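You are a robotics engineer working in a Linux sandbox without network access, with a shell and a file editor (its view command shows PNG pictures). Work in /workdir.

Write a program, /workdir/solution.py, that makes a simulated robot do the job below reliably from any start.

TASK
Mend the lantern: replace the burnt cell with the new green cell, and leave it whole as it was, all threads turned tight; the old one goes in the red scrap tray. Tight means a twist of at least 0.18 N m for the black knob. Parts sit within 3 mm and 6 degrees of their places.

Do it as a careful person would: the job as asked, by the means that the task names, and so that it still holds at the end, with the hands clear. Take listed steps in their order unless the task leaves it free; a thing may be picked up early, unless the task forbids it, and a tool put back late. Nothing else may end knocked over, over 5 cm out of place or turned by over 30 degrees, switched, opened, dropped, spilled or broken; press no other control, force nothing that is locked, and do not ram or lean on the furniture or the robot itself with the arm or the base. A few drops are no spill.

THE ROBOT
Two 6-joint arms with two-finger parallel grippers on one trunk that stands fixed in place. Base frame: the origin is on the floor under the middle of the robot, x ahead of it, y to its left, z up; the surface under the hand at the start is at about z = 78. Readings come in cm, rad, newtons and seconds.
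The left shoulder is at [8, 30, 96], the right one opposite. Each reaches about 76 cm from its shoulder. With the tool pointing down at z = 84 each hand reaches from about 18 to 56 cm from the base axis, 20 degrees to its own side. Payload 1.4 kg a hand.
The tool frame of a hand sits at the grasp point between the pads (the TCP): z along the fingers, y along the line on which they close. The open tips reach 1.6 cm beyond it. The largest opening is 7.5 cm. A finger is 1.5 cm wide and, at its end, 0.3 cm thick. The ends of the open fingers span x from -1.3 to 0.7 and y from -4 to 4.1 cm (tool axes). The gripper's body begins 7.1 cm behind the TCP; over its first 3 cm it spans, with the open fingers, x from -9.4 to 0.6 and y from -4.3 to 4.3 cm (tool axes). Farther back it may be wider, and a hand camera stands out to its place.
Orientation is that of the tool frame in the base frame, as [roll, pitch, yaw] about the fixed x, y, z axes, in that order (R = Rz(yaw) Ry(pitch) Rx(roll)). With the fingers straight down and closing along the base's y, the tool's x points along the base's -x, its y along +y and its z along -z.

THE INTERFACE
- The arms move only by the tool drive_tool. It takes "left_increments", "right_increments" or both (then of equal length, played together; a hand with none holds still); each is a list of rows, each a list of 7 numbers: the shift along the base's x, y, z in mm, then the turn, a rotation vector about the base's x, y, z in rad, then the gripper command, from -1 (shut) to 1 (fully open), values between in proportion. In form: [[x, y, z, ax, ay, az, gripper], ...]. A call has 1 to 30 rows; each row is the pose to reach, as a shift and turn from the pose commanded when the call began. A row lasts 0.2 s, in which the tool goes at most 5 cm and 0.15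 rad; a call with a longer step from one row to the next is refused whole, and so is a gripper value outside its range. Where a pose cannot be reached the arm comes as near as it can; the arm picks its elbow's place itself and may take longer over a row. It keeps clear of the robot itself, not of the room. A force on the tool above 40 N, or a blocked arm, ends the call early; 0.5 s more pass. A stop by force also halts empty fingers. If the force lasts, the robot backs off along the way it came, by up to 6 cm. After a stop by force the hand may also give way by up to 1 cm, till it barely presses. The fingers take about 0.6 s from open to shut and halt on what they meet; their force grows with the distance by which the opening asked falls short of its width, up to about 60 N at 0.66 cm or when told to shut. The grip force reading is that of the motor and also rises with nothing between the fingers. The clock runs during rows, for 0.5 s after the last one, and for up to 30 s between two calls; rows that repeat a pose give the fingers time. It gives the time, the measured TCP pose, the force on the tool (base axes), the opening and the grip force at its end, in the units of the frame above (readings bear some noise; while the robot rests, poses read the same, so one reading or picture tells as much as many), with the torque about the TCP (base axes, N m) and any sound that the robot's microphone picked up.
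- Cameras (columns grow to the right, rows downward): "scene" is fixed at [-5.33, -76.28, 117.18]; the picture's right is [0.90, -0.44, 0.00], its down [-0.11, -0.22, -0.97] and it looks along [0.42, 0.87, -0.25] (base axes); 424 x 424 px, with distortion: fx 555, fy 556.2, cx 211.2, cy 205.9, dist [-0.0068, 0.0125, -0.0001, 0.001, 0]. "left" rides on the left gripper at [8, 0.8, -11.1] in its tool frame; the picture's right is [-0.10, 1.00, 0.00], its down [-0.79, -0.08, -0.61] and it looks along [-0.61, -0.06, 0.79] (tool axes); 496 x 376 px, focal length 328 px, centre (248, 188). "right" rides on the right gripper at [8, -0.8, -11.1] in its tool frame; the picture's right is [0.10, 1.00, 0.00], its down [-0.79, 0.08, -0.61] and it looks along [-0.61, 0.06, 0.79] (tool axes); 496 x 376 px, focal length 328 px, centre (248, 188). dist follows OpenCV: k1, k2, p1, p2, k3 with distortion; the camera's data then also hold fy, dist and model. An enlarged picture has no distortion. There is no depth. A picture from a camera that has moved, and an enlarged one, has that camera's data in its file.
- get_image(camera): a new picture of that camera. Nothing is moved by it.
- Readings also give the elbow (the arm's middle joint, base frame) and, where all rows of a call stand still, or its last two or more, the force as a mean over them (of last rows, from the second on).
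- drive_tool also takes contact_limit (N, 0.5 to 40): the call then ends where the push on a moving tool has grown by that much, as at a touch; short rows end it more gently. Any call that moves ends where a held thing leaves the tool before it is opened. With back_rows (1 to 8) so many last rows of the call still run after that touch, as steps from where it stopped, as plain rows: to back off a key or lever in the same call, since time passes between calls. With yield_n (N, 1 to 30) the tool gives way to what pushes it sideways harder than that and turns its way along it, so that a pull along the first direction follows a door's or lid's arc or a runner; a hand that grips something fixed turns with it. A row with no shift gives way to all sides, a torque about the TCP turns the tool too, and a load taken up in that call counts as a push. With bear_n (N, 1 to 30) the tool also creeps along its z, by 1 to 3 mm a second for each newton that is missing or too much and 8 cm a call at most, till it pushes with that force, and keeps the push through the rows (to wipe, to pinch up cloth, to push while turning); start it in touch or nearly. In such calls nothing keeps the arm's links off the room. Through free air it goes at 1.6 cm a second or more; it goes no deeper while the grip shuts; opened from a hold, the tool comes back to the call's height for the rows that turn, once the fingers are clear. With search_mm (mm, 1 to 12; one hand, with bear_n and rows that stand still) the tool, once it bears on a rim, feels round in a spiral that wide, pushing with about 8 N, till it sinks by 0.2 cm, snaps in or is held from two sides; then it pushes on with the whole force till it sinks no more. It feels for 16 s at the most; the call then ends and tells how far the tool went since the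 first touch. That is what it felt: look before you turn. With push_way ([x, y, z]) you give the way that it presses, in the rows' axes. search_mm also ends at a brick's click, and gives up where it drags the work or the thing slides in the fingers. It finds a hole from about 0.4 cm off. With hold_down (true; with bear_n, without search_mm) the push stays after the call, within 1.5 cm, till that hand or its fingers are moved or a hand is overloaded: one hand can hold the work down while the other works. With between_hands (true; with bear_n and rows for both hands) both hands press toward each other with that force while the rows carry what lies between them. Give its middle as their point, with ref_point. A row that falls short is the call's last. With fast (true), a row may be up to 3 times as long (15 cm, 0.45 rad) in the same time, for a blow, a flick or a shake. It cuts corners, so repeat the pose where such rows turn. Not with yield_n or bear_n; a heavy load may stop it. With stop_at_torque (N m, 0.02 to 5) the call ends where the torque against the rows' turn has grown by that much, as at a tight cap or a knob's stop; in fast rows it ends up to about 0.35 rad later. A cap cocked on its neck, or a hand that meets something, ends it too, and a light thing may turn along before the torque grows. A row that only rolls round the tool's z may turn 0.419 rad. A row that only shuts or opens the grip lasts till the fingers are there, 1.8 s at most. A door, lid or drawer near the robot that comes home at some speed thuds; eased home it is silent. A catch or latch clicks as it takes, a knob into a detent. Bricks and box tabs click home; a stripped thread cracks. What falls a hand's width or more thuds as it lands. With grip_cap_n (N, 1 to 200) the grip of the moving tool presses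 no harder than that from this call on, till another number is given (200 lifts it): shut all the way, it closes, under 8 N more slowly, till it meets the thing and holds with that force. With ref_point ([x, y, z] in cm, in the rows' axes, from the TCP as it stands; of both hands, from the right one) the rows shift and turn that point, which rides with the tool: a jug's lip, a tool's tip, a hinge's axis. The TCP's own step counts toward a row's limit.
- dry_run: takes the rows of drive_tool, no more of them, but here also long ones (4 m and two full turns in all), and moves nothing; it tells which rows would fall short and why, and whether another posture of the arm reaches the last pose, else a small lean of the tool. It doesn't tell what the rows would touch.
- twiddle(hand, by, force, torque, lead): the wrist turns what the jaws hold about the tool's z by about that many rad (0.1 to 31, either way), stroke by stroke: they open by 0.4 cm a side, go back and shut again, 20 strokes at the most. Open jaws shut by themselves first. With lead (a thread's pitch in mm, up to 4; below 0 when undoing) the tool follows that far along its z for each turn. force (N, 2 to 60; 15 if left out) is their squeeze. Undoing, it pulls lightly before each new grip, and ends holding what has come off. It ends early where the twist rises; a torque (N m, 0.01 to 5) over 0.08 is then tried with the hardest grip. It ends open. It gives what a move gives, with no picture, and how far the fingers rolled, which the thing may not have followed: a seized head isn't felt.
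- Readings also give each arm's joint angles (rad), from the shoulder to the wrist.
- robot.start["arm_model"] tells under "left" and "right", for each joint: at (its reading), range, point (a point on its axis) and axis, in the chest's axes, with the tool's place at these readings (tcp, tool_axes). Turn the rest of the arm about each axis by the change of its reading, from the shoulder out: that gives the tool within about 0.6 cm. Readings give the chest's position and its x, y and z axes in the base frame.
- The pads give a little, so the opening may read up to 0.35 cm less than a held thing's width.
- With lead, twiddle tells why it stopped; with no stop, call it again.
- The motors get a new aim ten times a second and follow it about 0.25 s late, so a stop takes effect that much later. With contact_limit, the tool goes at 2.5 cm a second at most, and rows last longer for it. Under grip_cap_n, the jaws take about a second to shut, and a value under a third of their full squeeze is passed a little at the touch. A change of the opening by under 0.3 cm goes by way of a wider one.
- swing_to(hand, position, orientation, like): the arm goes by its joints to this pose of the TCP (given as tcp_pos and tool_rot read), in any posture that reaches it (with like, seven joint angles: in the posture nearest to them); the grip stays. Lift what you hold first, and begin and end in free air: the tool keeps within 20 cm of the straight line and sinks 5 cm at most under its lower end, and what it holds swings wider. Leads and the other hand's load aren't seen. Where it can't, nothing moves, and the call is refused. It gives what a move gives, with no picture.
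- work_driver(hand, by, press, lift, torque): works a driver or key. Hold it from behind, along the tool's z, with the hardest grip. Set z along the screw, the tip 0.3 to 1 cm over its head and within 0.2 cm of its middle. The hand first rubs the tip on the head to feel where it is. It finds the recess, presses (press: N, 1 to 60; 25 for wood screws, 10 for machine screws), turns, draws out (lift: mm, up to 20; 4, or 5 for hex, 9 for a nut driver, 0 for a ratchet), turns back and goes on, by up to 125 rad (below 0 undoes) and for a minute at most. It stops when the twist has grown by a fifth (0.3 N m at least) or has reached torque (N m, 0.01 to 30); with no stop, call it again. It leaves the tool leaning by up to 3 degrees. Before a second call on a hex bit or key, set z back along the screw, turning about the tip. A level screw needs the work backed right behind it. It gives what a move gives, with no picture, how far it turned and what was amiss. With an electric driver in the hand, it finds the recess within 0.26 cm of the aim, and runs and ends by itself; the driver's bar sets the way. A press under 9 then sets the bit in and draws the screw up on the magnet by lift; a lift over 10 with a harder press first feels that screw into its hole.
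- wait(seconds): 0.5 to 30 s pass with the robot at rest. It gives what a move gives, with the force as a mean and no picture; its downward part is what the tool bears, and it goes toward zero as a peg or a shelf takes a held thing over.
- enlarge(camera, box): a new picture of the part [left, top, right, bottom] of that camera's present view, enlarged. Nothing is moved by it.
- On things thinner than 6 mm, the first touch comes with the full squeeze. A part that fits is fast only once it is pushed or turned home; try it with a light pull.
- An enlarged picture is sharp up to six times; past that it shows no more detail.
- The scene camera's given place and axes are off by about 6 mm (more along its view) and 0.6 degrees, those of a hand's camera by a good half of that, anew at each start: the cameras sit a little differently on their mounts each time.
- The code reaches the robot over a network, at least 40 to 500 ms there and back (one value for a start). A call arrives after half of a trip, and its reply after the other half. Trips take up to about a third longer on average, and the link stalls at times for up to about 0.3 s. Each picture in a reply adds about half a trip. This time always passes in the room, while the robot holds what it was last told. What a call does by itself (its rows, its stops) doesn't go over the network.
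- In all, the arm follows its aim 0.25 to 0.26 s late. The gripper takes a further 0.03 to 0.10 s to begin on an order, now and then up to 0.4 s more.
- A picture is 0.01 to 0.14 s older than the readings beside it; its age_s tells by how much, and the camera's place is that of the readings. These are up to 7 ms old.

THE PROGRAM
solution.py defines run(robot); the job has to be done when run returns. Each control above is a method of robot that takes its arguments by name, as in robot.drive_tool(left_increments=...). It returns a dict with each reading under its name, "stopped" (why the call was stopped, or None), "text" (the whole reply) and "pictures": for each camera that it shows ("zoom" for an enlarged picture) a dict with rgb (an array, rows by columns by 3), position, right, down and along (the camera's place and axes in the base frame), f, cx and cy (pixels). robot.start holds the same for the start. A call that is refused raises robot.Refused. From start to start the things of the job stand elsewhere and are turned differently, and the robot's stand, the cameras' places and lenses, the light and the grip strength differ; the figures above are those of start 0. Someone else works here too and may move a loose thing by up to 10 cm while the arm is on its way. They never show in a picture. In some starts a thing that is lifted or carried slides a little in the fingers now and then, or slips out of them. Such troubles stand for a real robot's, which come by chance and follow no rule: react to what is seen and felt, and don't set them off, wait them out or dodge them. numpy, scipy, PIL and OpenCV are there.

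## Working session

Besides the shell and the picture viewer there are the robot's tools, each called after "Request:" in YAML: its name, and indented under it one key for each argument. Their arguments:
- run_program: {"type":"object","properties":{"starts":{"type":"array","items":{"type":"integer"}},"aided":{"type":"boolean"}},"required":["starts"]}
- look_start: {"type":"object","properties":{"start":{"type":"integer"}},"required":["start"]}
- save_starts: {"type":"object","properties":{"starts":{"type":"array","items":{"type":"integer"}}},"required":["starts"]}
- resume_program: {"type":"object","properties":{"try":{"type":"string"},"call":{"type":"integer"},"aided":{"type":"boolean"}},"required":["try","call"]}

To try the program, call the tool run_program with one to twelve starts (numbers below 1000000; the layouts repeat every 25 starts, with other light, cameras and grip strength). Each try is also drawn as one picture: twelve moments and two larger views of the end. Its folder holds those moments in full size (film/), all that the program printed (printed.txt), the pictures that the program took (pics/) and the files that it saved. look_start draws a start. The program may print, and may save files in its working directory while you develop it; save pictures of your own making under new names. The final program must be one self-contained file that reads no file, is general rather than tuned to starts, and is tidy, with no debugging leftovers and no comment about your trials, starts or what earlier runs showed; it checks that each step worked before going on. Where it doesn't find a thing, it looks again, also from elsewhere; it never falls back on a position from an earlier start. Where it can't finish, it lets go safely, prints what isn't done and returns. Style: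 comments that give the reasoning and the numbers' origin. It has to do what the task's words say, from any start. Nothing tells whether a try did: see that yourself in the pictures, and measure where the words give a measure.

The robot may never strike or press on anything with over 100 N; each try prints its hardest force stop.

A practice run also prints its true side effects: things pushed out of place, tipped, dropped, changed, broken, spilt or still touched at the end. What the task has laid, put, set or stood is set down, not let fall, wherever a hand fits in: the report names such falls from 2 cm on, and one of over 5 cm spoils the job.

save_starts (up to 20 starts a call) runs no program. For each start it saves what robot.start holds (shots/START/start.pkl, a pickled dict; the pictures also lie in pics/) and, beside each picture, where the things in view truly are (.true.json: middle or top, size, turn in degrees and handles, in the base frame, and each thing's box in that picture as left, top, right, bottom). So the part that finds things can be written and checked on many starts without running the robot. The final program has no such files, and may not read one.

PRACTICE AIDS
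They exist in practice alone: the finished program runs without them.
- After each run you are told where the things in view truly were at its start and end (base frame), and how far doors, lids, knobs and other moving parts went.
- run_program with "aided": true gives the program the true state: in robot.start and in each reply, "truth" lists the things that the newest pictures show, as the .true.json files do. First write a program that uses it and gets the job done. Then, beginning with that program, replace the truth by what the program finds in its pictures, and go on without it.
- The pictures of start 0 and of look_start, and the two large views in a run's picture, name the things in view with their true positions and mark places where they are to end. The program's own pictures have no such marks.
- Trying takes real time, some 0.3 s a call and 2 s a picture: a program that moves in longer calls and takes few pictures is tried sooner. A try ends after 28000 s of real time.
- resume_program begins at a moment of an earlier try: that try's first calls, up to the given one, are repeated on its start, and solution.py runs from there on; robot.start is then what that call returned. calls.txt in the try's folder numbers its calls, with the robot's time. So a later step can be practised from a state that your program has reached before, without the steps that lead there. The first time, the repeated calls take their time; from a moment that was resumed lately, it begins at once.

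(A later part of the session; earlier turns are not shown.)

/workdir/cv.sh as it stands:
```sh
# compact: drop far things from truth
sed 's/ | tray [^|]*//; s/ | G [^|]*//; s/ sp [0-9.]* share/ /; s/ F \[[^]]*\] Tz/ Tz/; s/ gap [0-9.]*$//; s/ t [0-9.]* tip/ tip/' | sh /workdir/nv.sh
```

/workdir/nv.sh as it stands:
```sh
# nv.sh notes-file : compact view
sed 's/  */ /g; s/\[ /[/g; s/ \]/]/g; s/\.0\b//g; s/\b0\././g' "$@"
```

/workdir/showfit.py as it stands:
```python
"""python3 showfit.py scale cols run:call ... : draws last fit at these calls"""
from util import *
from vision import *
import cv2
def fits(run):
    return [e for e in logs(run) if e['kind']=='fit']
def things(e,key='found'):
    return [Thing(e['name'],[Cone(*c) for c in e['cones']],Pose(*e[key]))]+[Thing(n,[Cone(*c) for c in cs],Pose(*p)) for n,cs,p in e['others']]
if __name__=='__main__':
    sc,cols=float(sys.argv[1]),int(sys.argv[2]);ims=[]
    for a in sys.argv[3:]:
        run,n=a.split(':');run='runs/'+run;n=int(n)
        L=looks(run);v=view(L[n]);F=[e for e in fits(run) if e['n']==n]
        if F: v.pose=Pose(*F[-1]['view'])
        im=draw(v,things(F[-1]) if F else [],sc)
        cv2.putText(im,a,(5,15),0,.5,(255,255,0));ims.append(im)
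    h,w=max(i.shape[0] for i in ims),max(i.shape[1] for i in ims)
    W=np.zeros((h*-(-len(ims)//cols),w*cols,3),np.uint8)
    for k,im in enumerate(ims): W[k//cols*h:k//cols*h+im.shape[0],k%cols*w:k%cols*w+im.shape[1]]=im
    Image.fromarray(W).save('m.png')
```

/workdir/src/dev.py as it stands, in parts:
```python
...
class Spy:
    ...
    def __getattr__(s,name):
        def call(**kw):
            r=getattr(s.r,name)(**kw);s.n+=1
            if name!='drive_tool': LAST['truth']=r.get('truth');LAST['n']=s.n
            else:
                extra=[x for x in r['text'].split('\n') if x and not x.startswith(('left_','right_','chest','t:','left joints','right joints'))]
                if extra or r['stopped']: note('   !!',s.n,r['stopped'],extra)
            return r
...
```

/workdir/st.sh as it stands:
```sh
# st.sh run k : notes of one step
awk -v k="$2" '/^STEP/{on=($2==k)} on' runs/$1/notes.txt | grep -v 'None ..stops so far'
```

```bash
cd /workdir; for s in 54 55 65 66 68 69 70 57 71 63 61; do echo "== $s: $(grep -E 'TROUBLE|!!|^STEP' runs/018_start$s/notes.txt | grep -v 'None ..stops so far' | awk '/^STEP/{k=$2;next}{print "["k"]"$0}' | cut -c1-80 | sh nv.sh | tr '\n' ';') lineups $(grep -c '> line_up' runs/018_start$s/notes.txt) pulls $(grep -c 'knob_comes_off' runs/018_start$s/notes.txt) shifts $(grep -c '> shift' runs/018_start$s/notes.txt)"; done; grep -v '      mv' runs/018_start59/notes.txt | cut -c1-150 | sh nv.sh | head -30
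```

```text
== 54:  lineups 4 pulls 2 shifts 4
== 55: [11] ## TROUBLE the lantern isn't where it was; lineups 4 pulls 2 shifts 4
== 65: [11] ## TROUBLE the lantern isn't where it was; lineups 4 pulls 2 shifts 4
== 66:  lineups 4 pulls 2 shifts 4
== 68:  lineups 4 pulls 2 shifts 4
== 69: [6] !! 205 stopped in row 12 (left hand): the held thing left the tool; the co;[6] ## TROUBLE the arm was stopped: stopped in row 12 (left hand): the held thin; lineups 4 pulls 2 shifts 4
== 70: [0] !! 1 None ['head pan, tilt: [.009, .925]'];[0] !! 3 None ['head pan, tilt: [.009, .925]'];[1] !! 4 None ['head pan, tilt: [.009, .925]'];[1] !! 6 None ['head pan, tilt: [.009, .925]'];[1] !! 8 None ['head pan, tilt: [.009, .925]'];[1] !! 10 None ['head pan, tilt: [.009, .925]'];[1] !! 12 None ['head pan, tilt: [.009, .925]'];[1] !! 14 None ['head pan, tilt: [.009, .925]'];[1] !! 16 None ['head pan, tilt: [.009, .925]'];[1] !! 18 None ['head pan, tilt: [.009, .925]'];[2] !! 20 None ['head pan, tilt: [.009, .925]'];[2] !! 22 None ['head pan, tilt: [.009, .925]'];[3] !! 24 None ['head pan, tilt: [.009, .925]'];[3] !! 25 None ['head pan, tilt: [.009, .925]'];[3] !! 27 None ['head pan, tilt: [.009, .925]'];[3] !! 28 None ['head pan, tilt: [.009, .925]'];[3] !! 30 None ['head pan, tilt: [.009, .925]'];[3] !! 31 None ['head pan, tilt: [.009, .925]'];[3] !! 32 None ['head pan, tilt: [.009, .925]'];[3] !! 33 None ['head pan, tilt: [.009, .925]'];[3] !! 34 None ['head pan, tilt: [.009, .925]'];[3] !! 35 None ['head pan, tilt: [.009, .925]'];[3] !! 36 None ['head pan, tilt: [.009, .925]'];[3] !! 37 None ['head pan, tilt: [.009, .925]'];[3] !! 38 None ['head pan, tilt: [.009, .925]'];[3] !! 40 None ['head pan, tilt: [.009, .925]'];[3] !! 42 None ['head pan, tilt: [.009, .925]'];[3] !! 44 None ['head pan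, tilt: [.009, .925]'];[3] !! 46 None ['head pan, tilt: [.009, .925]'];[3] !! 48 None ['head pan, tilt: [.009, .925]'];[3] !! 50 None ['head pan, tilt: [.009, .925]'];[4] !! 52 None ['head pan, tilt: [.009, .925]'];[4] !! 53 None ['head pan, tilt: [.009, .925]'];[4] !! 55 None ['head pan, tilt: [.009, .925]'];[4] !! 56 None ['head pan, tilt: [.009, .925]'];[4] !! 58 None ['head pan, tilt: [.009, .925]'];[4] !! 59 None ['head pan, tilt: [.009, .925]'];[4] !! 60 None ['head pan, tilt: [.009, .925]'];[4] !! 61 None ['head pan, tilt: [.009, .925]'];[4] !! 62 None ['head pan, tilt: [.009, .925]'];[4] !! 63 None ['head pan, tilt: [.009, .925]'];[4] !! 64 None ['head pan, tilt: [.009, .925]'];[4] !! 66 None ['head pan, tilt: [.009, .925]'];[4] !! 67 None ['head pan, tilt: [.009, .925]'];[4] !! 68 None ['head pan, tilt: [.009, .925]'];[4] !! 69 None ['head pan, tilt: [.009, .925]'];[4] !! 70 None ['head pan, tilt: [.009, .925]'];[4] !! 71 None ['head pan, tilt: [.009, .925]'];[4] !! 73 None ['head pan, tilt: [.009, .925]'];[4] !! 74 None ['head pan, tilt: [.009, .925]'];[4] !! 75 None ['head pan, tilt: [.009, .925]'];[4] !! 76 None ['head pan, tilt: [.009, .925]'];[4] !! 77 None ['head pan, tilt: [.009, .925]'];[4] !! 78 None ['head pan, tilt: [.009, .925]'];[4] !! 79 None ['head pan, tilt: [.009, .925]'];[4] !! 81 None ['head pan, tilt: [.009, .925]'];[4] !! 82 None ['head pan, tilt: [.009, .925]'];[4] !! 83 None ['head pan, tilt: [.009, .925]'];[4] !! 84 None ['head pan, tilt: [.009, .925]'];[4] !! 85 None ['head pan, tilt: [.009, .925]'];[4] !! 86 None ['head pan, tilt: [.009, .925]'];[4] !! 88 None ['head pan, tilt: [.009, .925]'];[4] !! 89 None ['head pan, tilt: [.009, .925]'];[4] !! 90 None ['head pan, tilt: [.009, .925]'];[4] !! 91 None ['head pan, tilt: [.009, .925]'];[4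] !! 92 None ['head pan, tilt: [.009, .925]'];[4] !! 93 None ['head pan, tilt: [.009, .925]'];[4] !! 94 None ['head pan, tilt: [.009, .925]'];[4] !! 96 None ['head pan, tilt: [.009, .925]'];[4] !! 97 None ['head pan, tilt: [.009, .925]'];[4] !! 98 None ['head pan, tilt: [.009, .925]'];[4] !! 99 None ['head pan, tilt: [.009, .925]'];[4] !! 100 None ['head pan, tilt: [.009, .925]'];[4] !! 101 None ['head pan, tilt: [.009, .925]'];[4] !! 103 None ['head pan, tilt: [.009, .925]'];[4] !! 104 None ['head pan, tilt: [.009, .925]'];[4] !! 105 None ['head pan, tilt: [.009, .925]'];[4] !! 106 None ['head pan, tilt: [.009, .925]'];[4] !! 107 None ['head pan, tilt: [.009, .925]'];[4] !! 108 None ['head pan, tilt: [.009, .925]'];[4] !! 110 None ['head pan, tilt: [.009, .925]'];[4] !! 111 None ['head pan, tilt: [.009, .925]'];[4] !! 112 None ['head pan, tilt: [.009, .925]'];[4] !! 113 None ['head pan, tilt: [.009, .925]'];[4] !! 114 None ['head pan, tilt: [.009, .925]'];[4] !! 115 None ['head pan, tilt: [.009, .925]'];[4] !! 117 None ['head pan, tilt: [.009, .925]'];[4] !! 118 None ['head pan, tilt: [.009, .925]'];[4] !! 119 None ['head pan, tilt: [.009, .925]'];[4] !! 120 None ['head pan, tilt: [.009, .925]'];[4] !! 121 None ['head pan, tilt: [.009, .925]'];[4] !! 122 None ['head pan, tilt: [.009, .925]'];[4] !! 124 None ['head pan, tilt: [.009, .925]'];[4] !! 125 None ['head pan, tilt: [.009, .925]'];[4] !! 126 None ['head pan, tilt: [.009, .925]'];[4] !! 127 None ['head pan, tilt: [.009, .925]'];[4] !! 128 None ['head pan, tilt: [.009, .925]'];[4] !! 129 None ['head pan, tilt: [.009, .925]'];[4] !! 131 None ['head pan, tilt: [.009, .925]'];[4] !! 132 None ['head pan, tilt: [.009, .925]'];[4] !! 133 None ['head pan, tilt: [.009, .925]'];[4] !! 134 None ['head pan, tilt: [.009, .925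]'];[4] !! 135 None ['head pan, tilt: [.009, .925]'];[4] !! 136 None ['head pan, tilt: [.009, .925]'];[4] !! 138 None ['head pan, tilt: [.009, .925]'];[4] !! 139 None ['head pan, tilt: [.009, .925]'];[4] !! 140 None ['head pan, tilt: [.009, .925]'];[4] !! 141 None ['head pan, tilt: [.009, .925]'];[4] !! 142 None ['head pan, tilt: [.009, .925]'];[4] !! 143 None ['head pan, tilt: [.009, .925]'];[4] !! 145 None ['head pan, tilt: [.009, .925]'];[4] !! 146 None ['head pan, tilt: [.009, .925]'];[4] !! 147 None ['head pan, tilt: [.009, .925]'];[4] !! 148 None ['head pan, tilt: [.009, .925]'];[4] !! 149 None ['head pan, tilt: [.009, .925]'];[4] !! 150 None ['head pan, tilt: [.009, .925]'];[4] !! 152 None ['head pan, tilt: [.009, .925]'];[4] !! 153 None ['head pan, tilt: [.009, .925]'];[4] !! 154 None ['head pan, tilt: [.009, .925]'];[4] !! 155 None ['head pan, tilt: [.009, .925]'];[4] !! 156 None ['head pan, tilt: [.009, .925]'];[4] !! 158 None ['head pan, tilt: [.009, .925]'];[4] !! 159 None ['head pan, tilt: [.009, .925]'];[4] !! 160 None ['head pan, tilt: [.009, .925]'];[4] !! 161 None ['head pan, tilt: [.009, .925]'];[4] !! 162 None ['head pan, tilt: [.009, .925]'];[4] !! 164 None ['head pan, tilt: [.009, .925]'];[4] !! 167 None ['head pan, tilt: [.009, .925]'];[4] !! 168 None ['head pan, tilt: [.009, .925]'];[4] !! 169 None ['head pan, tilt: [.009, .925]'];[4] !! 170 None ['head pan, tilt: [.009, .925]'];[4] !! 171 None ['head pan, tilt: [.009, .925]'];[5] !! 173 None ['head pan, tilt: [.009, .925]'];[5] !! 175 None ['head pan, tilt: [.009, .925]'];[5] !! 176 None ['head pan, tilt: [.009, .925]'];[5] !! 178 None ['head pan, tilt: [.009, .925]'];[5] !! 180 None ['head pan, tilt: [.009, .925]'];[5] !! 181 None ['head pan, tilt: [.009, .925]'];[5] !! 182 None ['head pan, tilt: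 [.009, .925]'];[5] !! 183 None ['head pan, tilt: [.009, .925]'];[5] !! 184 None ['head pan, tilt: [.009, .925]'];[5] !! 186 None ['head pan, tilt: [.009, .925]'];[5] !! 189 None ['head pan, tilt: [.009, .925]'];[5] !! 190 None ['head pan, tilt: [.009, .925]'];[5] !! 191 None ['head pan, tilt: [.009, .925]'];[5] !! 192 None ['head pan, tilt: [.009, .925]'];[5] !! 193 None ['head pan, tilt: [.009, .925]'];[6] !! 195 None ['head pan, tilt: [.009, .925]'];[6] !! 197 None ['head pan, tilt: [.009, .925]'];[6] !! 198 None ['head pan, tilt: [.009, .925]'];[6] !! 200 None ['head pan, tilt: [.009, .925]'];[6] !! 202 None ['head pan, tilt: [.009, .925]'];[6] !! 203 None ['head pan, tilt: [.009, .925]'];[6] !! 204 None ['head pan, tilt: [.009, .925]'];[6] !! 205 None ['head pan, tilt: [.009, .925]'];[6] !! 206 None ['head pan, tilt: [.009, .925]'];[6] !! 208 None ['head pan, tilt: [.009, .925]'];[6] !! 211 None ['head pan, tilt: [.009, .925]'];[6] !! 212 None ['head pan, tilt: [.009, .925]'];[6] !! 213 None ['head pan, tilt: [.009, .925]'];[6] !! 214 None ['head pan, tilt: [.009, .925]'];[6] !! 215 None ['head pan, tilt: [.009, .925]'];[7] !! 217 None ['head pan, tilt: [.009, .925]'];[7] !! 220 None ['head pan, tilt: [.009, .925]'];[7] !! 221 None ['head pan, tilt: [.009, .925]'];[7] !! 223 None ['head pan, tilt: [.009, .925]'];[7] !! 224 None ['head pan, tilt: [.009, .925]'];[7] !! 226 None ['head pan, tilt: [.009, .925]'];[7] !! 227 None ['head pan, tilt: [.009, .925]'];[7] !! 228 None ['head pan, tilt: [.009, .925]'];[7] !! 229 None ['head pan, tilt: [.009, .925]'];[7] !! 230 None ['head pan, tilt: [.009, .925]'];[7] !! 231 None ['head pan, tilt: [.009, .925]'];[7] !! 232 None ['head pan, tilt: [.009, .925]'];[7] !! 233 None ['head pan, tilt: [.009, .925]'];[7] !! 234 None ['head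 pan, tilt: [.009, .925]'];[7] !! 235 None ['head pan, tilt: [.009, .925]'];[7] !! 238 None ['head pan, tilt: [.009, .925]'];[7] !! 240 None ['head pan, tilt: [.009, .925]'];[7] !! 242 None ['head pan, tilt: [.009, .925]'];[7] !! 244 None ['head pan, tilt: [.009, .925]'];[7] !! 246 None ['head pan, tilt: [.009, .925]'];[7] !! 248 None ['head pan, tilt: [.009, .925]'];[7] !! 250 None ['head pan, tilt: [.009, .925]'];[7] !! 252 None ['head pan, tilt: [.009, .925]'];[7] !! 253 None ['head pan, tilt: [.009, .925]'];[7] !! 255 None ['head pan, tilt: [.009, .925]'];[7] !! 257 None ['head pan, tilt: [.009, .925]'];[7] !! 258 None ['head pan, tilt: [.009, .925]'];[7] !! 259 None ['head pan, tilt: [.009, .925]'];[7] !! 260 None ['head pan, tilt: [.009, .925]'];[7] !! 261 None ['head pan, tilt: [.009, .925]'];[7] !! 263 None ['head pan, tilt: [.009, .925]'];[7] !! 265 None ['head pan, tilt: [.009, .925]'];[7] !! 268 None ['head pan, tilt: [.009, .925]'];[7] !! 269 None ['head pan, tilt: [.009, .925]'];[7] !! 270 None ['head pan, tilt: [.009, .925]'];[7] !! 271 None ['head pan, tilt: [.009, .925]'];[7] !! 272 None ['head pan, tilt: [.009, .925]'];[8] !! 274 None ['head pan, tilt: [.009, .925]'];[8] !! 275 None ['head pan, tilt: [.009, .925]'];[8] !! 277 None ['head pan, tilt: [.009, .925]'];[8] !! 279 None ['head pan, tilt: [.009, .925]'];[8] !! 280 None ['head pan, tilt: [.009, .925]'];[8] !! 281 None ['head pan, tilt: [.009, .925]'];[8] !! 283 None ['head pan, tilt: [.009, .925]'];[8] !! 284 None ['head pan, tilt: [.009, .925]'];[8] !! 287 None ['head pan, tilt: [.009, .925]'];[8] !! 288 None ['head pan, tilt: [.009, .925]'];[8] !! 289 None ['head pan, tilt: [.009, .925]'];[8] !! 290 None ['head pan, tilt: [.009, .925]'];[8] !! 291 None ['head pan, tilt: [.009, .925]'];[8] !! 293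 None ['head pan, tilt: [.009, .925]'];[8] !! 294 None ['head pan, tilt: [.009, .925]'];[8] !! 296 None ['head pan, tilt: [.009, .925]'];[8] !! 298 None ['head pan, tilt: [.009, .925]'];[8] !! 299 None ['head pan, tilt: [.009, .925]'];[8] !! 300 None ['head pan, tilt: [.009, .925]'];[8] !! 302 None ['head pan, tilt: [.009, .925]'];[8] !! 305 None ['head pan, tilt: [.009, .925]'];[8] !! 307 None ['head pan, tilt: [.009, .925]'];[8] !! 309 None ['head pan, tilt: [.009, .925]'];[8] !! 310 None ['head pan, tilt: [.009, .925]'];[8] !! 311 None ['head pan, tilt: [.009, .925]'];[8] !! 312 None ['head pan, tilt: [.009, .925]'];[8] !! 314 None ['head pan, tilt: [.009, .925]'];[8] !! 315 None ['head pan, tilt: [.009, .925]'];[8] !! 316 None ['head pan, tilt: [.009, .925]'];[8] !! 317 None ['head pan, tilt: [.009, .925]'];[8] !! 318 None ['head pan, tilt: [.009, .925]'];[9] !! 320 None ['head pan, tilt: [.009, .925]'];[9] !! 322 None ['head pan, tilt: [.009, .925]'];[9] !! 323 None ['head pan, tilt: [.009, .925]'];[9] !! 325 None ['head pan, tilt: [.009, .925]'];[9] !! 326 None ['head pan, tilt: [.009, .925]'];[9] !! 328 None ['head pan, tilt: [.009, .925]'];[9] !! 329 None ['head pan, tilt: [.009, .925]'];[9] !! 330 None ['head pan, tilt: [.009, .925]'];[9] !! 331 None ['head pan, tilt: [.009, .925]'];[9] !! 332 None ['head pan, tilt: [.009, .925]'];[9] !! 333 None ['head pan, tilt: [.009, .925]'];[9] !! 334 None ['head pan, tilt: [.009, .925]'];[9] !! 335 None ['head pan, tilt: [.009, .925]'];[9] !! 336 None ['head pan, tilt: [.009, .925]'];[10] !! 338 None ['head pan, tilt: [.009, .925]'];[10] !! 339 None ['head pan, tilt: [.009, .925]'];[10] !! 341 None ['head pan, tilt: [.009, .925]'];[10] !! 343 None ['head pan, tilt: [.009, .925]'];[10] !! 344 None ['head pan, tilt: [.009, .925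]'];[10] !! 345 None ['head pan, tilt: [.009, .925]'];[10] !! 346 None ['head pan, tilt: [.009, .925]'];[10] !! 348 None ['head pan, tilt: [.009, .925]'];[10] !! 351 None ['head pan, tilt: [.009, .925]'];[10] !! 353 None ['head pan, tilt: [.009, .925]'];[10] !! 355 None ['head pan, tilt: [.009, .925]'];[10] !! 356 None ['head pan, tilt: [.009, .925]'];[10] !! 357 None ['head pan, tilt: [.009, .925]'];[10] !! 358 None ['head pan, tilt: [.009, .925]'];[10] !! 360 None ['head pan, tilt: [.009, .925]'];[10] !! 361 None ['head pan, tilt: [.009, .925]'];[10] !! 362 None ['head pan, tilt: [.009, .925]'];[10] !! 363 None ['head pan, tilt: [.009, .925]'];[10] !! 364 None ['head pan, tilt: [.009, .925]'];[11] !! 366 None ['head pan, tilt: [.009, .925]'];[11] !! 367 None ['head pan, tilt: [.009, .925]'];[11] !! 369 None ['head pan, tilt: [.009, .925]'];[11] !! 371 None ['head pan, tilt: [.009, .925]'];[11] !! 372 None ['head pan, tilt: [.009, .925]'];[11] !! 373 None ['head pan, tilt: [.009, .925]'];[11] !! 374 None ['head pan, tilt: [.009, .925]'];[11] !! 376 None ['head pan, tilt: [.009, .925]'];[11] !! 379 None ['head pan, tilt: [.009, .925]'];[11] !! 381 None ['head pan, tilt: [.009, .925]'];[11] !! 383 None ['head pan, tilt: [.009, .925]'];[11] !! 384 None ['head pan, tilt: [.009, .925]'];[11] !! 385 None ['head pan, tilt: [.009, .925]'];[11] !! 386 None ['head pan, tilt: [.009, .925]'];[11] !! 388 None ['head pan, tilt: [.009, .925]'];[11] !! 389 None ['head pan, tilt: [.009, .925]'];[11] !! 390 None ['head pan, tilt: [.009, .925]'];[11] !! 391 None ['head pan, tilt: [.009, .925]'];[11] !! 392 None ['head pan, tilt: [.009, .925]'];[12] !! 394 None ['head pan, tilt: [.009, .925]'];[12] !! 395 None ['head pan, tilt: [.009, .925]'];[12] !! 397 None ['head pan, tilt: [.009, .925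]'];[12] !! 399 None ['head pan, tilt: [.009, .925]'];[12] !! 400 None ['head pan, tilt: [.009, .925]'];[12] !! 401 None ['head pan, tilt: [.009, .925]'];[12] !! 402 None ['head pan, tilt: [.009, .925]'];[12] !! 404 None ['head pan, tilt: [.009, .925]'];[12] !! 407 None ['head pan, tilt: [.009, .925]'];[12] !! 409 None ['head pan, tilt: [.009, .925]'];[12] !! 411 None ['head pan, tilt: [.009, .925]'];[12] !! 412 None ['head pan, tilt: [.009, .925]'];[12] !! 414 None ['head pan, tilt: [.009, .925]'];[12] !! 415 None ['head pan, tilt: [.009, .925]'];[12] !! 416 None ['head pan, tilt: [.009, .925]'];[12] !! 417 None ['head pan, tilt: [.009, .925]'];[12] !! 418 None ['head pan, tilt: [.009, .925]'];[12] !! 419 None ['head pan, tilt: [.009, .925]'];[12] !! 421 None ['head pan, tilt: [.009, .925]'];[12] !! 422 None ['head pan, tilt: [.009, .925]'];[12] !! 423 None ['head pan, tilt: [.009, .925]'];[12] !! 424 None ['head pan, tilt: [.009, .925]'];[12] !! 426 None ['head pan, tilt: [.009, .925]'];[12] !! 427 None ['head pan, tilt: [.009, .925]'];[12] !! 428 None ['head pan, tilt: [.009, .925]'];[12] !! 429 None ['head pan, tilt: [.009, .925]'];[12] !! 430 None ['head pan, tilt: [.009, .925]'];[12] !! 431 None ['head pan, tilt: [.009, .925]'];[12] !! 432 None ['head pan, tilt: [.009, .925]'];[12] !! 433 None ['head pan, tilt: [.009, .925]'];[12] !! 435 None ['head pan, tilt: [.009, .925]'];[12] !! 436 None ['head pan, tilt: [.009, .925]'];[12] !! 437 None ['head pan, tilt: [.009, .925]'];[12] !! 438 None ['head pan, tilt: [.009, .925]'];[12] !! 439 None ['head pan, tilt: [.009, .925]'];[12] !! 440 None ['head pan, tilt: [.009, .925]'];[12] !! 441 None ['head pan, tilt: [.009, .925]'];[12] !! 442 None ['head pan, tilt: [.009, .925]'];[12] !! 444 None ['head pan, tilt: [.009, .925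]'];[12] !! 445 None ['head pan, tilt: [.009, .925]'];[12] !! 446 None ['head pan, tilt: [.009, .925]'];[12] !! 447 None ['head pan, tilt: [.009, .925]'];[12] !! 448 None ['head pan, tilt: [.009, .925]'];[12] !! 449 None ['head pan, tilt: [.009, .925]'];[12] !! 450 None ['head pan, tilt: [.009, .925]'];[12] !! 452 None ['head pan, tilt: [.009, .925]'];[12] !! 453 None ['head pan, tilt: [.009, .925]'];[12] !! 454 None ['head pan, tilt: [.009, .925]'];[12] !! 455 None ['head pan, tilt: [.009, .925]'];[12] !! 456 None ['head pan, tilt: [.009, .925]'];[12] !! 457 None ['head pan, tilt: [.009, .925]'];[12] !! 459 None ['head pan, tilt: [.009, .925]'];[12] !! 460 None ['head pan, tilt: [.009, .925]'];[12] !! 461 None ['head pan, tilt: [.009, .925]'];[12] !! 462 None ['head pan, tilt: [.009, .925]'];[12] !! 463 None ['head pan, tilt: [.009, .925]'];[12] !! 464 None ['head pan, tilt: [.009, .925]'];[12] !! 465 None ['head pan, tilt: [.009, .925]'];[12] !! 466 None ['head pan, tilt: [.009, .925]'];[12] !! 468 None ['head pan, tilt: [.009, .925]'];[12] !! 469 None ['head pan, tilt: [.009, .925]'];[12] !! 470 None ['head pan, tilt: [.009, .925]'];[12] !! 471 None ['head pan, tilt: [.009, .925]'];[12] !! 472 None ['head pan, tilt: [.009, .925]'];[12] !! 473 None ['head pan, tilt: [.009, .925]'];[12] !! 475 None ['head pan, tilt: [.009, .925]'];[12] !! 476 None ['head pan, tilt: [.009, .925]'];[12] !! 477 None ['head pan, tilt: [.009, .925]'];[12] !! 478 None ['head pan, tilt: [.009, .925]'];[12] !! 479 None ['head pan, tilt: [.009, .925]'];[12] !! 480 None ['head pan, tilt: [.009, .925]'];[12] !! 481 None ['head pan, tilt: [.009, .925]'];[12] !! 483 None ['head pan, tilt: [.009, .925]'];[12] !! 484 None ['head pan, tilt: [.009, .925]'];[12] !! 485 None ['head pan, tilt: [.009, .925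]'];[12] !! 486 None ['head pan, tilt: [.009, .925]'];[12] !! 487 None ['head pan, tilt: [.009, .925]'];[12] !! 488 None ['head pan, tilt: [.009, .925]'];[12] !! 489 None ['head pan, tilt: [.009, .925]'];[12] !! 491 None ['head pan, tilt: [.009, .925]'];[12] !! 492 None ['head pan, tilt: [.009, .925]'];[12] !! 493 None ['head pan, tilt: [.009, .925]'];[12] !! 494 None ['head pan, tilt: [.009, .925]'];[12] !! 495 None ['head pan, tilt: [.009, .925]'];[12] !! 496 None ['head pan, tilt: [.009, .925]'];[12] !! 498 None ['head pan, tilt: [.009, .925]'];[12] !! 499 None ['head pan, tilt: [.009, .925]'];[12] !! 500 None ['head pan, tilt: [.009, .925]'];[12] !! 501 None ['head pan, tilt: [.009, .925]'];[12] !! 502 None ['head pan, tilt: [.009, .925]'];[12] !! 503 None ['head pan, tilt: [.009, .925]'];[12] !! 505 None ['head pan, tilt: [.009, .925]'];[12] !! 506 None ['head pan, tilt: [.009, .925]'];[12] !! 507 None ['head pan, tilt: [.009, .925]'];[12] !! 508 None ['head pan, tilt: [.009, .925]'];[12] !! 509 None ['head pan, tilt: [.009, .925]'];[12] !! 510 None ['head pan, tilt: [.009, .925]'];[12] !! 512 None ['head pan, tilt: [.009, .925]'];[12] !! 513 None ['head pan, tilt: [.009, .925]'];[12] !! 514 None ['head pan, tilt: [.009, .925]'];[12] !! 515 None ['head pan, tilt: [.009, .925]'];[12] !! 516 None ['head pan, tilt: [.009, .925]'];[12] !! 517 None ['head pan, tilt: [.009, .925]'];[12] !! 518 None ['head pan, tilt: [.009, .925]'];[12] !! 519 None ['head pan, tilt: [.009, .925]'];[12] !! 520 None ['head pan, tilt: [.009, .925]'];[12] !! 521 None ['head pan, tilt: [.009, .925]'];[12] !! 522 None ['head pan, tilt: [.009, .925]'];[12] !! 523 None ['head pan, tilt: [.009, .925]'];[12] !! 524 None ['head pan, tilt: [.009, .925]'];[12] !! 525 None ['head pan, tilt: [.009, .925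]'];[12] !! 526 None ['head pan, tilt: [.009, .925]'];[13] !! 528 None ['head pan, tilt: [.009, .925]'];[13] !! 530 None ['head pan, tilt: [.009, .925]'];[13] !! 532 None ['head pan, tilt: [.009, .925]'];[13] !! 533 None ['head pan, tilt: [.009, .925]'];[13] !! 535 None ['head pan, tilt: [.009, .925]'];[13] !! 536 None ['head pan, tilt: [.009, .925]'];[13] !! 538 None ['head pan, tilt: [.009, .925]'];[13] !! 539 None ['head pan, tilt: [.009, .925]'];[13] !! 540 None ['head pan, tilt: [.009, .925]'];[13] !! 541 None ['head pan, tilt: [.009, .925]'];[13] !! 542 None ['head pan, tilt: [.009, .925]'];[13] !! 543 None ['head pan, tilt: [.009, .925]'];[13] !! 544 None ['head pan, tilt: [.009, .925]'];[13] !! 545 None ['head pan, tilt: [.009, .925]'];[13] !! 546 None ['head pan, tilt: [.009, .925]'];[13] !! 547 None ['head pan, tilt: [.009, .925]'];[14] !! 549 None ['head pan, tilt: [.009, .925]'];[14] !! 550 None ['head pan, tilt: [.009, .925]']; lineups 4 pulls 2 shifts 4
< truncated lines 9-12 >
...95]'];[13] !! 749 None ['head pan, tilt: [-.075, .995]'];[13] !! 750 None ['head pan, tilt: [-.075, .995]'];[13] !! 751 None ['head pan, tilt: [-.075, .995]'];[13] !! 752 None ['head pan, tilt: [-.075, .995]'];[13] !! 753 None ['head pan, tilt: [-.075, .995]'];[13] ## TROUBLE the lantern doesn't stand as it stood;[13] !! 754 None ['head pan, tilt: [-.075, .995]'];[13] !! 755 None ['head pan, tilt: [-.075, .995]'];[13] !! 756 None ['head pan, tilt: [-.075, .995]'];[13] !! 757 None ['head pan, tilt: [-.075, .995]'];[13] !! 759 None ['head pan, tilt: [-.075, .995]'];[13] !! 761 None ['head pan, tilt: [-.075, .995]'];[13] !! 763 None ['head pan, tilt: [-.075, .995]'];[13] !! 765 None ['head pan, tilt: [-.075, .995]'];[13] !! 766 None ['head pan, tilt: [-.075, .995]'];[13] !! 768 None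 ['head pan, tilt: [-.075, .995]'];[13] !! 769 None ['head pan, tilt: [-.075, .995]'];[13] !! 771 None ['head pan, tilt: [-.075, .995]'];[13] !! 772 None ['head pan, tilt: [-.075, .995]'];[13] !! 773 None ['head pan, tilt: [-.075, .995]'];[13] !! 774 None ['head pan, tilt: [-.075, .995]'];[13] !! 775 None ['head pan, tilt: [-.075, .995]'];[13] !! 776 None ['head pan, tilt: [-.075, .995]'];[13] !! 777 None ['head pan, tilt: [-.075, .995]'];[13] !! 778 None ['head pan, tilt: [-.075, .995]'];[13] !! 779 None ['head pan, tilt: [-.075, .995]'];[13] !! 781 None ['head pan, tilt: [-.075, .995]'];[13] !! 782 None ['head pan, tilt: [-.075, .995]'];[13] !! 784 None ['head pan, tilt: [-.075, .995]'];[13] !! 785 None ['head pan, tilt: [-.075, .995]'];[13] !! 787 None ['head pan, tilt: [-.075, .995]'];[13] !! 788 None ['head pan, tilt: [-.075, .995]'];[13] !! 789 None ['head pan, tilt: [-.075, .995]'];[13] !! 790 None ['head pan, tilt: [-.075, .995]'];[13] !! 791 None ['head pan, tilt: [-.075, .995]'];[13] !! 792 None ['head pan, tilt: [-.075, .995]'];[13] !! 793 None ['head pan, tilt: [-.075, .995]'];[13] !! 794 None ['head pan, tilt: [-.075, .995]'];[13] !! 795 None ['head pan, tilt: [-.075, .995]'];[13] !! 796 None ['head pan, tilt: [-.075, .995]'];[13] !! 797 None ['head pan, tilt: [-.075, .995]'];[13] !! 799 None ['head pan, tilt: [-.075, .995]'];[13] !! 801 None ['head pan, tilt: [-.075, .995]'];[13] !! 803 None ['head pan, tilt: [-.075, .995]'];[13] !! 804 None ['head pan, tilt: [-.075, .995]'];[13] !! 806 None ['head pan, tilt: [-.075, .995]'];[13] !! 807 None ['head pan, tilt: [-.075, .995]'];[13] !! 809 None ['head pan, tilt: [-.075, .995]'];[13] !! 810 None ['head pan, tilt: [-.075, .995]'];[13] !! 811 None ['head pan, tilt: [-.075, .995]'];[13] !! 812 None ['head pan, tilt: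 [-.075, .995]'];[13] !! 813 None ['head pan, tilt: [-.075, .995]'];[13] !! 814 None ['head pan, tilt: [-.075, .995]'];[13] !! 815 None ['head pan, tilt: [-.075, .995]'];[13] !! 816 None ['head pan, tilt: [-.075, .995]'];[13] !! 817 None ['head pan, tilt: [-.075, .995]'];[13] !! 818 None ['head pan, tilt: [-.075, .995]'];[13] !! 819 None ['head pan, tilt: [-.075, .995]'];[13] !! 820 None ['head pan, tilt: [-.075, .995]'];[13] !! 822 None ['head pan, tilt: [-.075, .995]'];[13] !! 823 None ['head pan, tilt: [-.075, .995]'];[13] !! 825 None ['head pan, tilt: [-.075, .995]'];[13] !! 826 None ['head pan, tilt: [-.075, .995]'];[13] !! 828 None ['head pan, tilt: [-.075, .995]'];[13] !! 829 None ['head pan, tilt: [-.075, .995]'];[13] !! 830 None ['head pan, tilt: [-.075, .995]'];[13] !! 831 None ['head pan, tilt: [-.075, .995]'];[13] !! 832 None ['head pan, tilt: [-.075, .995]'];[13] !! 833 None ['head pan, tilt: [-.075, .995]'];[13] !! 834 None ['head pan, tilt: [-.075, .995]'];[13] !! 835 None ['head pan, tilt: [-.075, .995]'];[13] !! 836 None ['head pan, tilt: [-.075, .995]'];[13] !! 837 None ['head pan, tilt: [-.075, .995]'];[13] ## TROUBLE the lantern doesn't stand as it stood;[13] !! 838 None ['head pan, tilt: [-.075, .995]'];[13] !! 839 None ['head pan, tilt: [-.075, .995]'];[13] !! 840 None ['head pan, tilt: [-.075, .995]'];[13] !! 841 None ['head pan, tilt: [-.075, .995]'];[13] !! 843 None ['head pan, tilt: [-.075, .995]'];[13] !! 845 None ['head pan, tilt: [-.075, .995]'];[13] !! 847 None ['head pan, tilt: [-.075, .995]'];[13] !! 849 None ['head pan, tilt: [-.075, .995]'];[13] !! 850 None ['head pan, tilt: [-.075, .995]'];[13] !! 852 None ['head pan, tilt: [-.075, .995]'];[13] !! 853 None ['head pan, tilt: [-.075, .995]'];[13] !! 855 None ['head pan, tilt: [-.075, .995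]'];[13] !! 856 None ['head pan, tilt: [-.075, .995]'];[13] !! 857 None ['head pan, tilt: [-.075, .995]'];[13] !! 858 None ['head pan, tilt: [-.075, .995]'];[13] !! 859 None ['head pan, tilt: [-.075, .995]'];[13] !! 860 None ['head pan, tilt: [-.075, .995]'];[13] !! 861 None ['head pan, tilt: [-.075, .995]'];[13] !! 862 None ['head pan, tilt: [-.075, .995]'];[13] !! 863 None ['head pan, tilt: [-.075, .995]'];[13] !! 864 None ['head pan, tilt: [-.075, .995]'];[13] !! 865 None ['head pan, tilt: [-.075, .995]'];[13] !! 867 None ['head pan, tilt: [-.075, .995]'];[13] !! 868 None ['head pan, tilt: [-.075, .995]'];[13] !! 870 None ['head pan, tilt: [-.075, .995]'];[13] !! 871 None ['head pan, tilt: [-.075, .995]'];[13] !! 873 None ['head pan, tilt: [-.075, .995]'];[13] !! 874 None ['head pan, tilt: [-.075, .995]'];[13] !! 875 None ['head pan, tilt: [-.075, .995]'];[13] !! 876 None ['head pan, tilt: [-.075, .995]'];[13] !! 877 None ['head pan, tilt: [-.075, .995]'];[13] !! 878 None ['head pan, tilt: [-.075, .995]'];[13] !! 879 None ['head pan, tilt: [-.075, .995]'];[13] !! 880 None ['head pan, tilt: [-.075, .995]'];[13] !! 881 None ['head pan, tilt: [-.075, .995]'];[13] !! 883 None ['head pan, tilt: [-.075, .995]'];[13] !! 885 None ['head pan, tilt: [-.075, .995]'];[13] !! 887 None ['head pan, tilt: [-.075, .995]'];[13] !! 888 None ['head pan, tilt: [-.075, .995]'];[13] !! 890 None ['head pan, tilt: [-.075, .995]'];[13] !! 891 None ['head pan, tilt: [-.075, .995]'];[13] !! 893 None ['head pan, tilt: [-.075, .995]'];[13] !! 894 None ['head pan, tilt: [-.075, .995]'];[13] !! 895 None ['head pan, tilt: [-.075, .995]'];[13] !! 896 None ['head pan, tilt: [-.075, .995]'];[13] !! 897 None ['head pan, tilt: [-.075, .995]'];[13] !! 898 None ['head pan, tilt: [-.075, .995]'];[13] !! 899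 None ['head pan, tilt: [-.075, .995]'];[13] !! 900 None ['head pan, tilt: [-.075, .995]'];[13] !! 901 None ['head pan, tilt: [-.075, .995]'];[13] !! 902 None ['head pan, tilt: [-.075, .995]'];[13] !! 903 None ['head pan, tilt: [-.075, .995]'];[13] !! 905 None ['head pan, tilt: [-.075, .995]'];[13] !! 906 None ['head pan, tilt: [-.075, .995]'];[13] !! 908 None ['head pan, tilt: [-.075, .995]'];[13] !! 909 None ['head pan, tilt: [-.075, .995]'];[13] !! 911 None ['head pan, tilt: [-.075, .995]'];[13] !! 912 None ['head pan, tilt: [-.075, .995]'];[13] !! 913 None ['head pan, tilt: [-.075, .995]'];[13] !! 914 None ['head pan, tilt: [-.075, .995]'];[13] !! 915 None ['head pan, tilt: [-.075, .995]'];[13] !! 916 None ['head pan, tilt: [-.075, .995]'];[13] !! 917 None ['head pan, tilt: [-.075, .995]'];[13] !! 918 None ['head pan, tilt: [-.075, .995]'];[13] ## TROUBLE the lantern doesn't stand as it stood;[13] ## TROUBLE the lantern doesn't stand as it stood;[13] !! 919 None ['head pan, tilt: [-.075, .995]'];[13] !! 920 None ['head pan, tilt: [-.075, .995]'];[13] !! 921 None ['head pan, tilt: [-.075, .995]'];[13] !! 922 None ['head pan, tilt: [-.075, .995]'];[13] !! 923 None ['head pan, tilt: [-.075, .995]']; lineups 4 pulls 2 shifts 23
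STEP 0 get_ready call 0 t 0 real 0
 !! 1 None ['head pan, tilt: [-.04, 1.044]']
 !! 3 None ['head pan, tilt: [-.04, 1.044]']
STEP 1 survey call 3 t 5.8 real 6
 > find lantern 2.5
 !! 4 None ['head pan, tilt: [-.04, 1.044]']
 fit 5 lantern sp .8 share .92 foot [46.96 15.14 -1.66] tilt [3.3 .3] moved [1.37 -.3 -1.68]
 !! 6 None ['head pan, tilt: [-.04, 1.044]']
 fit 7 lantern sp 2.5 share .94 foot [47.37 15.36 -1.57] tilt [4.1 -.] moved [.51 .17 .09]
 !! 8 None ['head pan, tilt: [-.04, 1.044]']
 fit 9 lantern sp 2 share .89 foot [47.02 15.02 -1.65] tilt [3.8 .3] moved [-.49 -.29 -1.67]
 = rel head -0 || gc 56.7 2.7 82 y-61 | T 48.5 15 86.9 y-90 | G 48.5 15 88.5 y-90 | H 48.5 15 91.4 y-90 | K 48.5 15 93.4 y-90 | B 48.5 15 86.2 y-90
 < see_button True rise 0
 !! 10 None ['head pan, tilt: [-.04, 1.044]']
 fit 11 lantern sp 2 share .93 foot [49.59 15.28 -.28] tilt [-.2 -.5] moved [.07 .2 -.28]
 = rel head -0 || gc 56.7 2.7 82 y-61 | T 48.5 15 86.9 y-90 | G 48.5 15 88.5 y-90 | H 48.5 15 91.4 y-90 | K 48.5 15 93.4 y-90 | B 48.5 15 86.2 y-90
 < see_button False rise 0
 !! 12 None ['head pan, tilt: [-.04, 1.044]']
 fit 13 lantern sp 2 share .97 foot [49.23 15.21 -.09] tilt [.9 .2] moved [.34 .12 -.09]
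 = rel head 1 || gc 56.7 2.7 82 y-61 | T 48.5 15 86.9 y-90 | G 48.5 15 88.5 y-90 | H 48.5 15 91.4 y-90 | K 48.5 15 93.4 y-90 | B 48.5 15 86.2 y-90 
 < see_button True rise 0
 !! 14 None ['head pan, tilt: [-.04, 1.044]']
 fit 15 lantern sp 2 share .45 foot [48.76 15.41 .99] tilt [-5.2 1.9] moved [-1.63 .38 .96]
 ## TROUBLE the lantern isn't where it was
 > free_hand
 !! 16 None ['head pan, tilt: [-.04, 1.044]']
 !! 17 None ['head pan, tilt: [-.04, 1.044]']
 !! 18 None ['head pan, tilt: [-.04, 1.044]']
 > take_stock
 > find lantern 2.5
```

```bash
cd /workdir; sed -i "/None \['head pan, tilt: [^']*'\]$/d; /None \['stops so far: [0-9]*', 'head pan[^']*'\]$/d; /None \['head pan[^']*', 'stops so far: [0-9]*'\]$/d" runs/018_*/notes.txt; sed -i "s/'left joints','right joints'/'left joints','right joints','head pan','stops so far'/" src/dev.py
cat > sum.sh <<'E'
# sum.sh NNN : troubles per try
for d in /workdir/runs/$1_start*; do echo "${d##*start}: $(grep -E 'TROUBLE|!!|^STEP' $d/notes.txt | grep -v 'None ..stops so far' | awk '/^STEP/{k=$2;next}{print "["k"]"$0}' | sed 's/ ## TROUBLE//; s/stopped in row [0-9]* (left hand)://' | grep -v 'the arm was stopped' | cut -c1-60 | sh /workdir/nv.sh | uniq -c | sed 's/^ *1 //; s/^ *//' | tr '\n' ';' | cut -c1-330) L$(grep -c '> line_up' $d/notes.txt) P$(grep -c 'knob_comes_off' $d/notes.txt) S$(grep -c '> shift' $d/notes.txt)"; done
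E
sh sum.sh 018; grep -B1 TROUBLE runs/018_start59/notes.txt | grep fit | cut -c1-120 | sh nv.sh; python3 showfit.py 1 3 018_start59:15 018_start59:13 018_start59:11 | head -5
```

```text
54:  L4 P2 S4
55: [11] the lantern isn't where it was; L4 P2 S4
57: [10] the light tower has left the fingers; L4 P2 S3
59: 6 [1] the lantern isn't where it was; L0 P0 S0
61: 6 [13] the lantern doesn't stand as it stood; L4 P2 S23
63: 2 [13] the lantern doesn't stand as it stood; L4 P2 S13
65: [11] the lantern isn't where it was; L4 P2 S4
66:  L4 P2 S4
68:  L4 P2 S4
69: [6] !! 205 the held thing left the tool; the commanded po; L4 P2 S4
70:  L4 P2 S4
71:  L4 P2 S4
 fit 15 lantern sp 2 share .45 foot [48.76 15.41 .99] tilt [-5.2 1.9] moved [-1.63 .38 .96]
 fit 30 lantern sp 2 share .43 foot [48.82 15.37 .99] tilt [-5. 2.] moved [-1.59 .38 .95]
 fit 45 lantern sp 2 share .46 foot [48.89 15.39 .93] tilt [-4.8 1.9] moved [-1.5 .37 .9]
 fit 60 lantern sp 2 share .46 foot [48.86 15.36 1.] tilt [-5. 2.1] moved [-1.59 .38 .96]
 fit 75 lantern sp 2 share .46 foot [48.89 15.39 .96] tilt [-5. 1.9] moved [-1.54 .39 .93]
```

View /workdir/m.png

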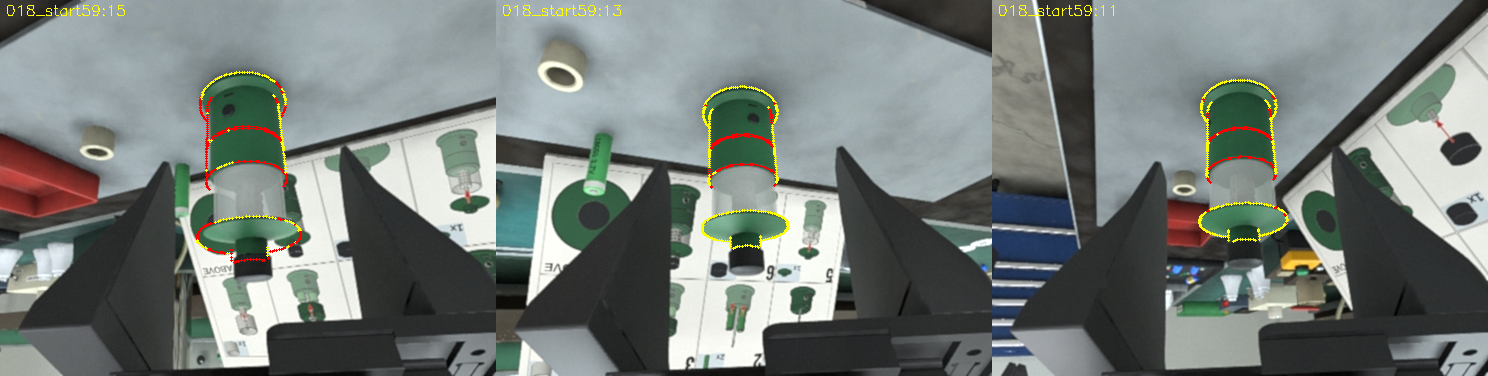

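```bash
cd /workdir; for s in 61 63; do echo == $s; sh st.sh 018_start$s 13 | grep -E '= rel|see_button|> shift|span|TROUBLE' | sed 's/|| .*| B/B/; s/ rise.*//; s/\(span [0-9]* [0-9]*\).*/\1/; s/= rel *//' | cut -c1-70 | sh nv.sh | head -42 | tr '\n' ';'; echo; done; for s in 55 65; do echo == $s;  sh st.sh 018_start$s 11 | grep -B7 -A0 TROUBLE | cut -c1-150 | sh cv.sh; done
```

```text
== 61
 head -7 B 37.1 15.4 86.2 y-7 | tray 52.1 -12.9 80.5 y53; < see_button False ; head -7 B 37.1 15.4 86.2 y-7 | tray 52.1 -12.9 80.5 y53; < see_button False ; head -7 B 37.1 15.4 86.2 y-7 | tray 52.1 -12.9 80.5 y53; < see_button False ; > shift_lantern 180 [47.17 10.1 78.8]; < span 70 30; head -7 B 37.1 15.4 86.2 y-7 | tray 52.1 -12.9 80.5 y53; head -7 B 37.1 15.4 86.2 y-7 | tray 52.1 -12.9 80.5 y53; head 133 B 47.2 9.7 86.2 y133 | tray 52.1 -12.9 80.5 y53; < see_button False ; > shift_lantern -132.6 [47.19 10.09 78.8]; < span 70 30; head 133 B 47.2 9.7 86.2 y133 | tray 52.1 -12.9 80.5 y53; head 133 B 47.2 9.7 86.2 y133 | tray 52.1 -12.9 80.5 y53; head 1 B 47.9 10.6 86.2 y0 | tray 52.1 -12.9 80.5 y53; < see_button False ; head 1 B 47.9 10.6 86.2 y0 | tray 52.1 -12.9 80.5 y53; < see_button False ; head 1 B 47.9 10.6 86.2 y0 | tray 52.1 -12.9 80.5 y53; < see_button False ; > shift_lantern 180 [47.22 10.08 78.8]; < span 70 30; head 1 B 47.9 10.6 86.2 y0 | tray 52.1 -12.9 80.5 y53; head 1 B 47.9 10.6 86.2 y0 | tray 52.1 -12.9 80.5 y53; head 140 B 47.4 9.3 86.2 y140 | tray 52.1 -12.9 80.5 y53; < see_button False ; > shift_lantern -139.7 [47.23 10.08 78.8]; < span 70 30; head 140 B 47.4 9.3 86.2 y140 | tray 52.1 -12.9 80.5 y53; head 140 B 47.4 9.3 86.2 y140 | tray 52.1 -12.9 80.5 y53; ## TROUBLE the lantern doesn't stand as it stood; head 2 B 48 10.8 86.2 y1 | tray 52.1 -12.9 80.5 y53; < see_button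 False ; head 2 B 48 10.8 86.2 y1 | tray 52.1 -12.9 80.5 y53; < see_button False ; head 2 B 48 10.8 86.2 y1 | tray 52.1 -12.9 80.5 y53; < see_button False ; head 2 B 48 10.8 86.2 y1 | tray 52.1 -12.9 80.5 y53; < see_button False ; > shift_lantern 180 [47.24 10.08 78.8];
== 63
 head -1 B 36.6 11.9 86.2 y-22 | tray 43.1 -9.3 80.5 y154; < see_button False ; head -1 B 36.6 11.9 86.2 y-22 | tray 43.1 -9.3 80.5 y154; < see_button False ; head -1 B 36.6 11.9 86.2 y-22 | tray 43.1 -9.3 80.5 y154; < see_button False ; > shift_lantern 180 [38.06 9.55 78.8]; < span 80 15; head -1 B 36.6 11.9 86.2 y-22 | tray 43.1 -9.3 80.5 y154; head -1 B 36.6 11.9 86.2 y-22 | tray 43.1 -9.3 80.5 y154; head 158 B 37.8 10.4 86.2 y136 | tray 43.1 -9.3 80.5 y154; < see_button False ; > shift_lantern -159.6 [38.06 9.56 78.8]; < span 80 15; head 158 B 37.8 10.4 86.2 y136 | tray 43.1 -9.3 80.5 y154; head 158 B 37.8 10.4 86.2 y136 | tray 43.1 -9.3 80.5 y154; head -2 B 38.2 10.6 86.2 y-24 | tray 43.1 -9.3 80.5 y154; < see_button False ; head -2 B 38.2 10.6 86.2 y-24 | tray 43.1 -9.3 80.5 y154; < see_button False ; head -2 B 38.2 10.6 86.2 y-24 | tray 43.1 -9.3 80.5 y154; < see_button False ; > shift_lantern 180 [38.05 9.57 78.8]; < span 80 15; head -2 B 38.2 10.6 86.2 y-24 | tray 43.1 -9.3 80.5 y154; head -2 B 38.2 10.6 86.2 y-24 | tray 43.1 -9.3 80.5 y154; head 158 B 37.8 10.3 86.2 y136 | tray 43.1 -9.3 80.5 y154; < see_button False ; > shift_lantern -159.4 [38.05 9.57 78.8]; < span 80 15; head 158 B 37.8 10.3 86.2 y136 | tray 43.1 -9.3 80.5 y154; head 158 B 37.8 10.3 86.2 y136 | tray 43.1 -9.3 80.5 y154; ## TROUBLE the lantern doesn't stand as it stood; head -2 B 38.2 10.4 86.2 y-24 | tray 43.1 -9.3 80.5 y154; < see_button False ; head -2 B 38.2 10.4 86.2 y-24 | tray 43.1 -9.3 80.5 y154; < see_button False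 ; head -2 B 38.2 10.4 86.2 y-24 | tray 43.1 -9.3 80.5 y154; < see_button False ; head -2 B 38.2 10.4 86.2 y-24 | tray 43.1 -9.3 80.5 y154; < see_button False ; > shift_lantern 180 [38.05 9.58 78.8];
== 55
 fit 383 lantern .97 foot [36.33 17.27 .12] tilt [. .1] moved [.07 .15 .12]
 = rel [-4.64 3.58 16.42] head -3 || gc 37.8 15.8 82.5 y-11 | T 37.8 17.3 86.9 y-91| H 33.2 21.2 96.4 y-88 t1 | K 38.2 2.4
 mv 384 tip [33.97 19.47 17.3] err [.09 .04 -.15] [-. .3 .] P 0 Tz -.07
 fit 385 lantern .94 foot [36.3 17.29 -.01] tilt [.1 .] moved [-.03 .01 -.01]
 = rel [-2.19 1.91 15.88] head -3 || gc 37.8 15.8 82.5 y-11 | T 37.8 17.3 86.9 y-91| H 35.7 19.4 95.8 y-87 t1 | K 38.2 2.4
 mv 386 tip [36.06 17.6 16.83] err [-.08 .09 -.19] [.4 .4 .2] P 0 Tz -.11
 fit 387 lantern .00 foot [36.31 17.3 .] tilt [. .] moved [. . .]
 ## TROUBLE the lantern isn't where it was
== 65
 fit 377 lantern .97 foot [40. 30.07 .08] tilt [-.1 .] moved [.04 -.01 .08]
 = rel [-5.71 .7 16.68] head 0 || gc 39 28.9 82.5 y-159 | T 39.1 30.3 86.9 y-91| H 33.3 30.9 96.5 y-91 t1 | K 38.9 46.1 
 mv 378 tip [37.17 30.46 17.44] err [.29 .1 -.14] [-. .1 .1] P 0 Tz -.05
 fit 379 lantern .86 foot [39.88 30.1 -.02] tilt [-. -.] moved [-.1 .03 -.02]
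 = rel [-2.61 .32 15.86] head 0 || gc 39 28.9 82.5 y-159 | T 39.1 30.3 86.9 y-91| H 36.4 30.6 95.7 y-91 t1 | K 38.9 46.1 
 mv 380 tip [39.82 30.24 17.08] err [.03 .1 -.1] [-.1 -. .] P 0 Tz -.05
 fit 381 lantern .00 foot [39.88 30.1 .] tilt [. .] moved [. . .]
 ## TROUBLE the lantern isn't where it was
```

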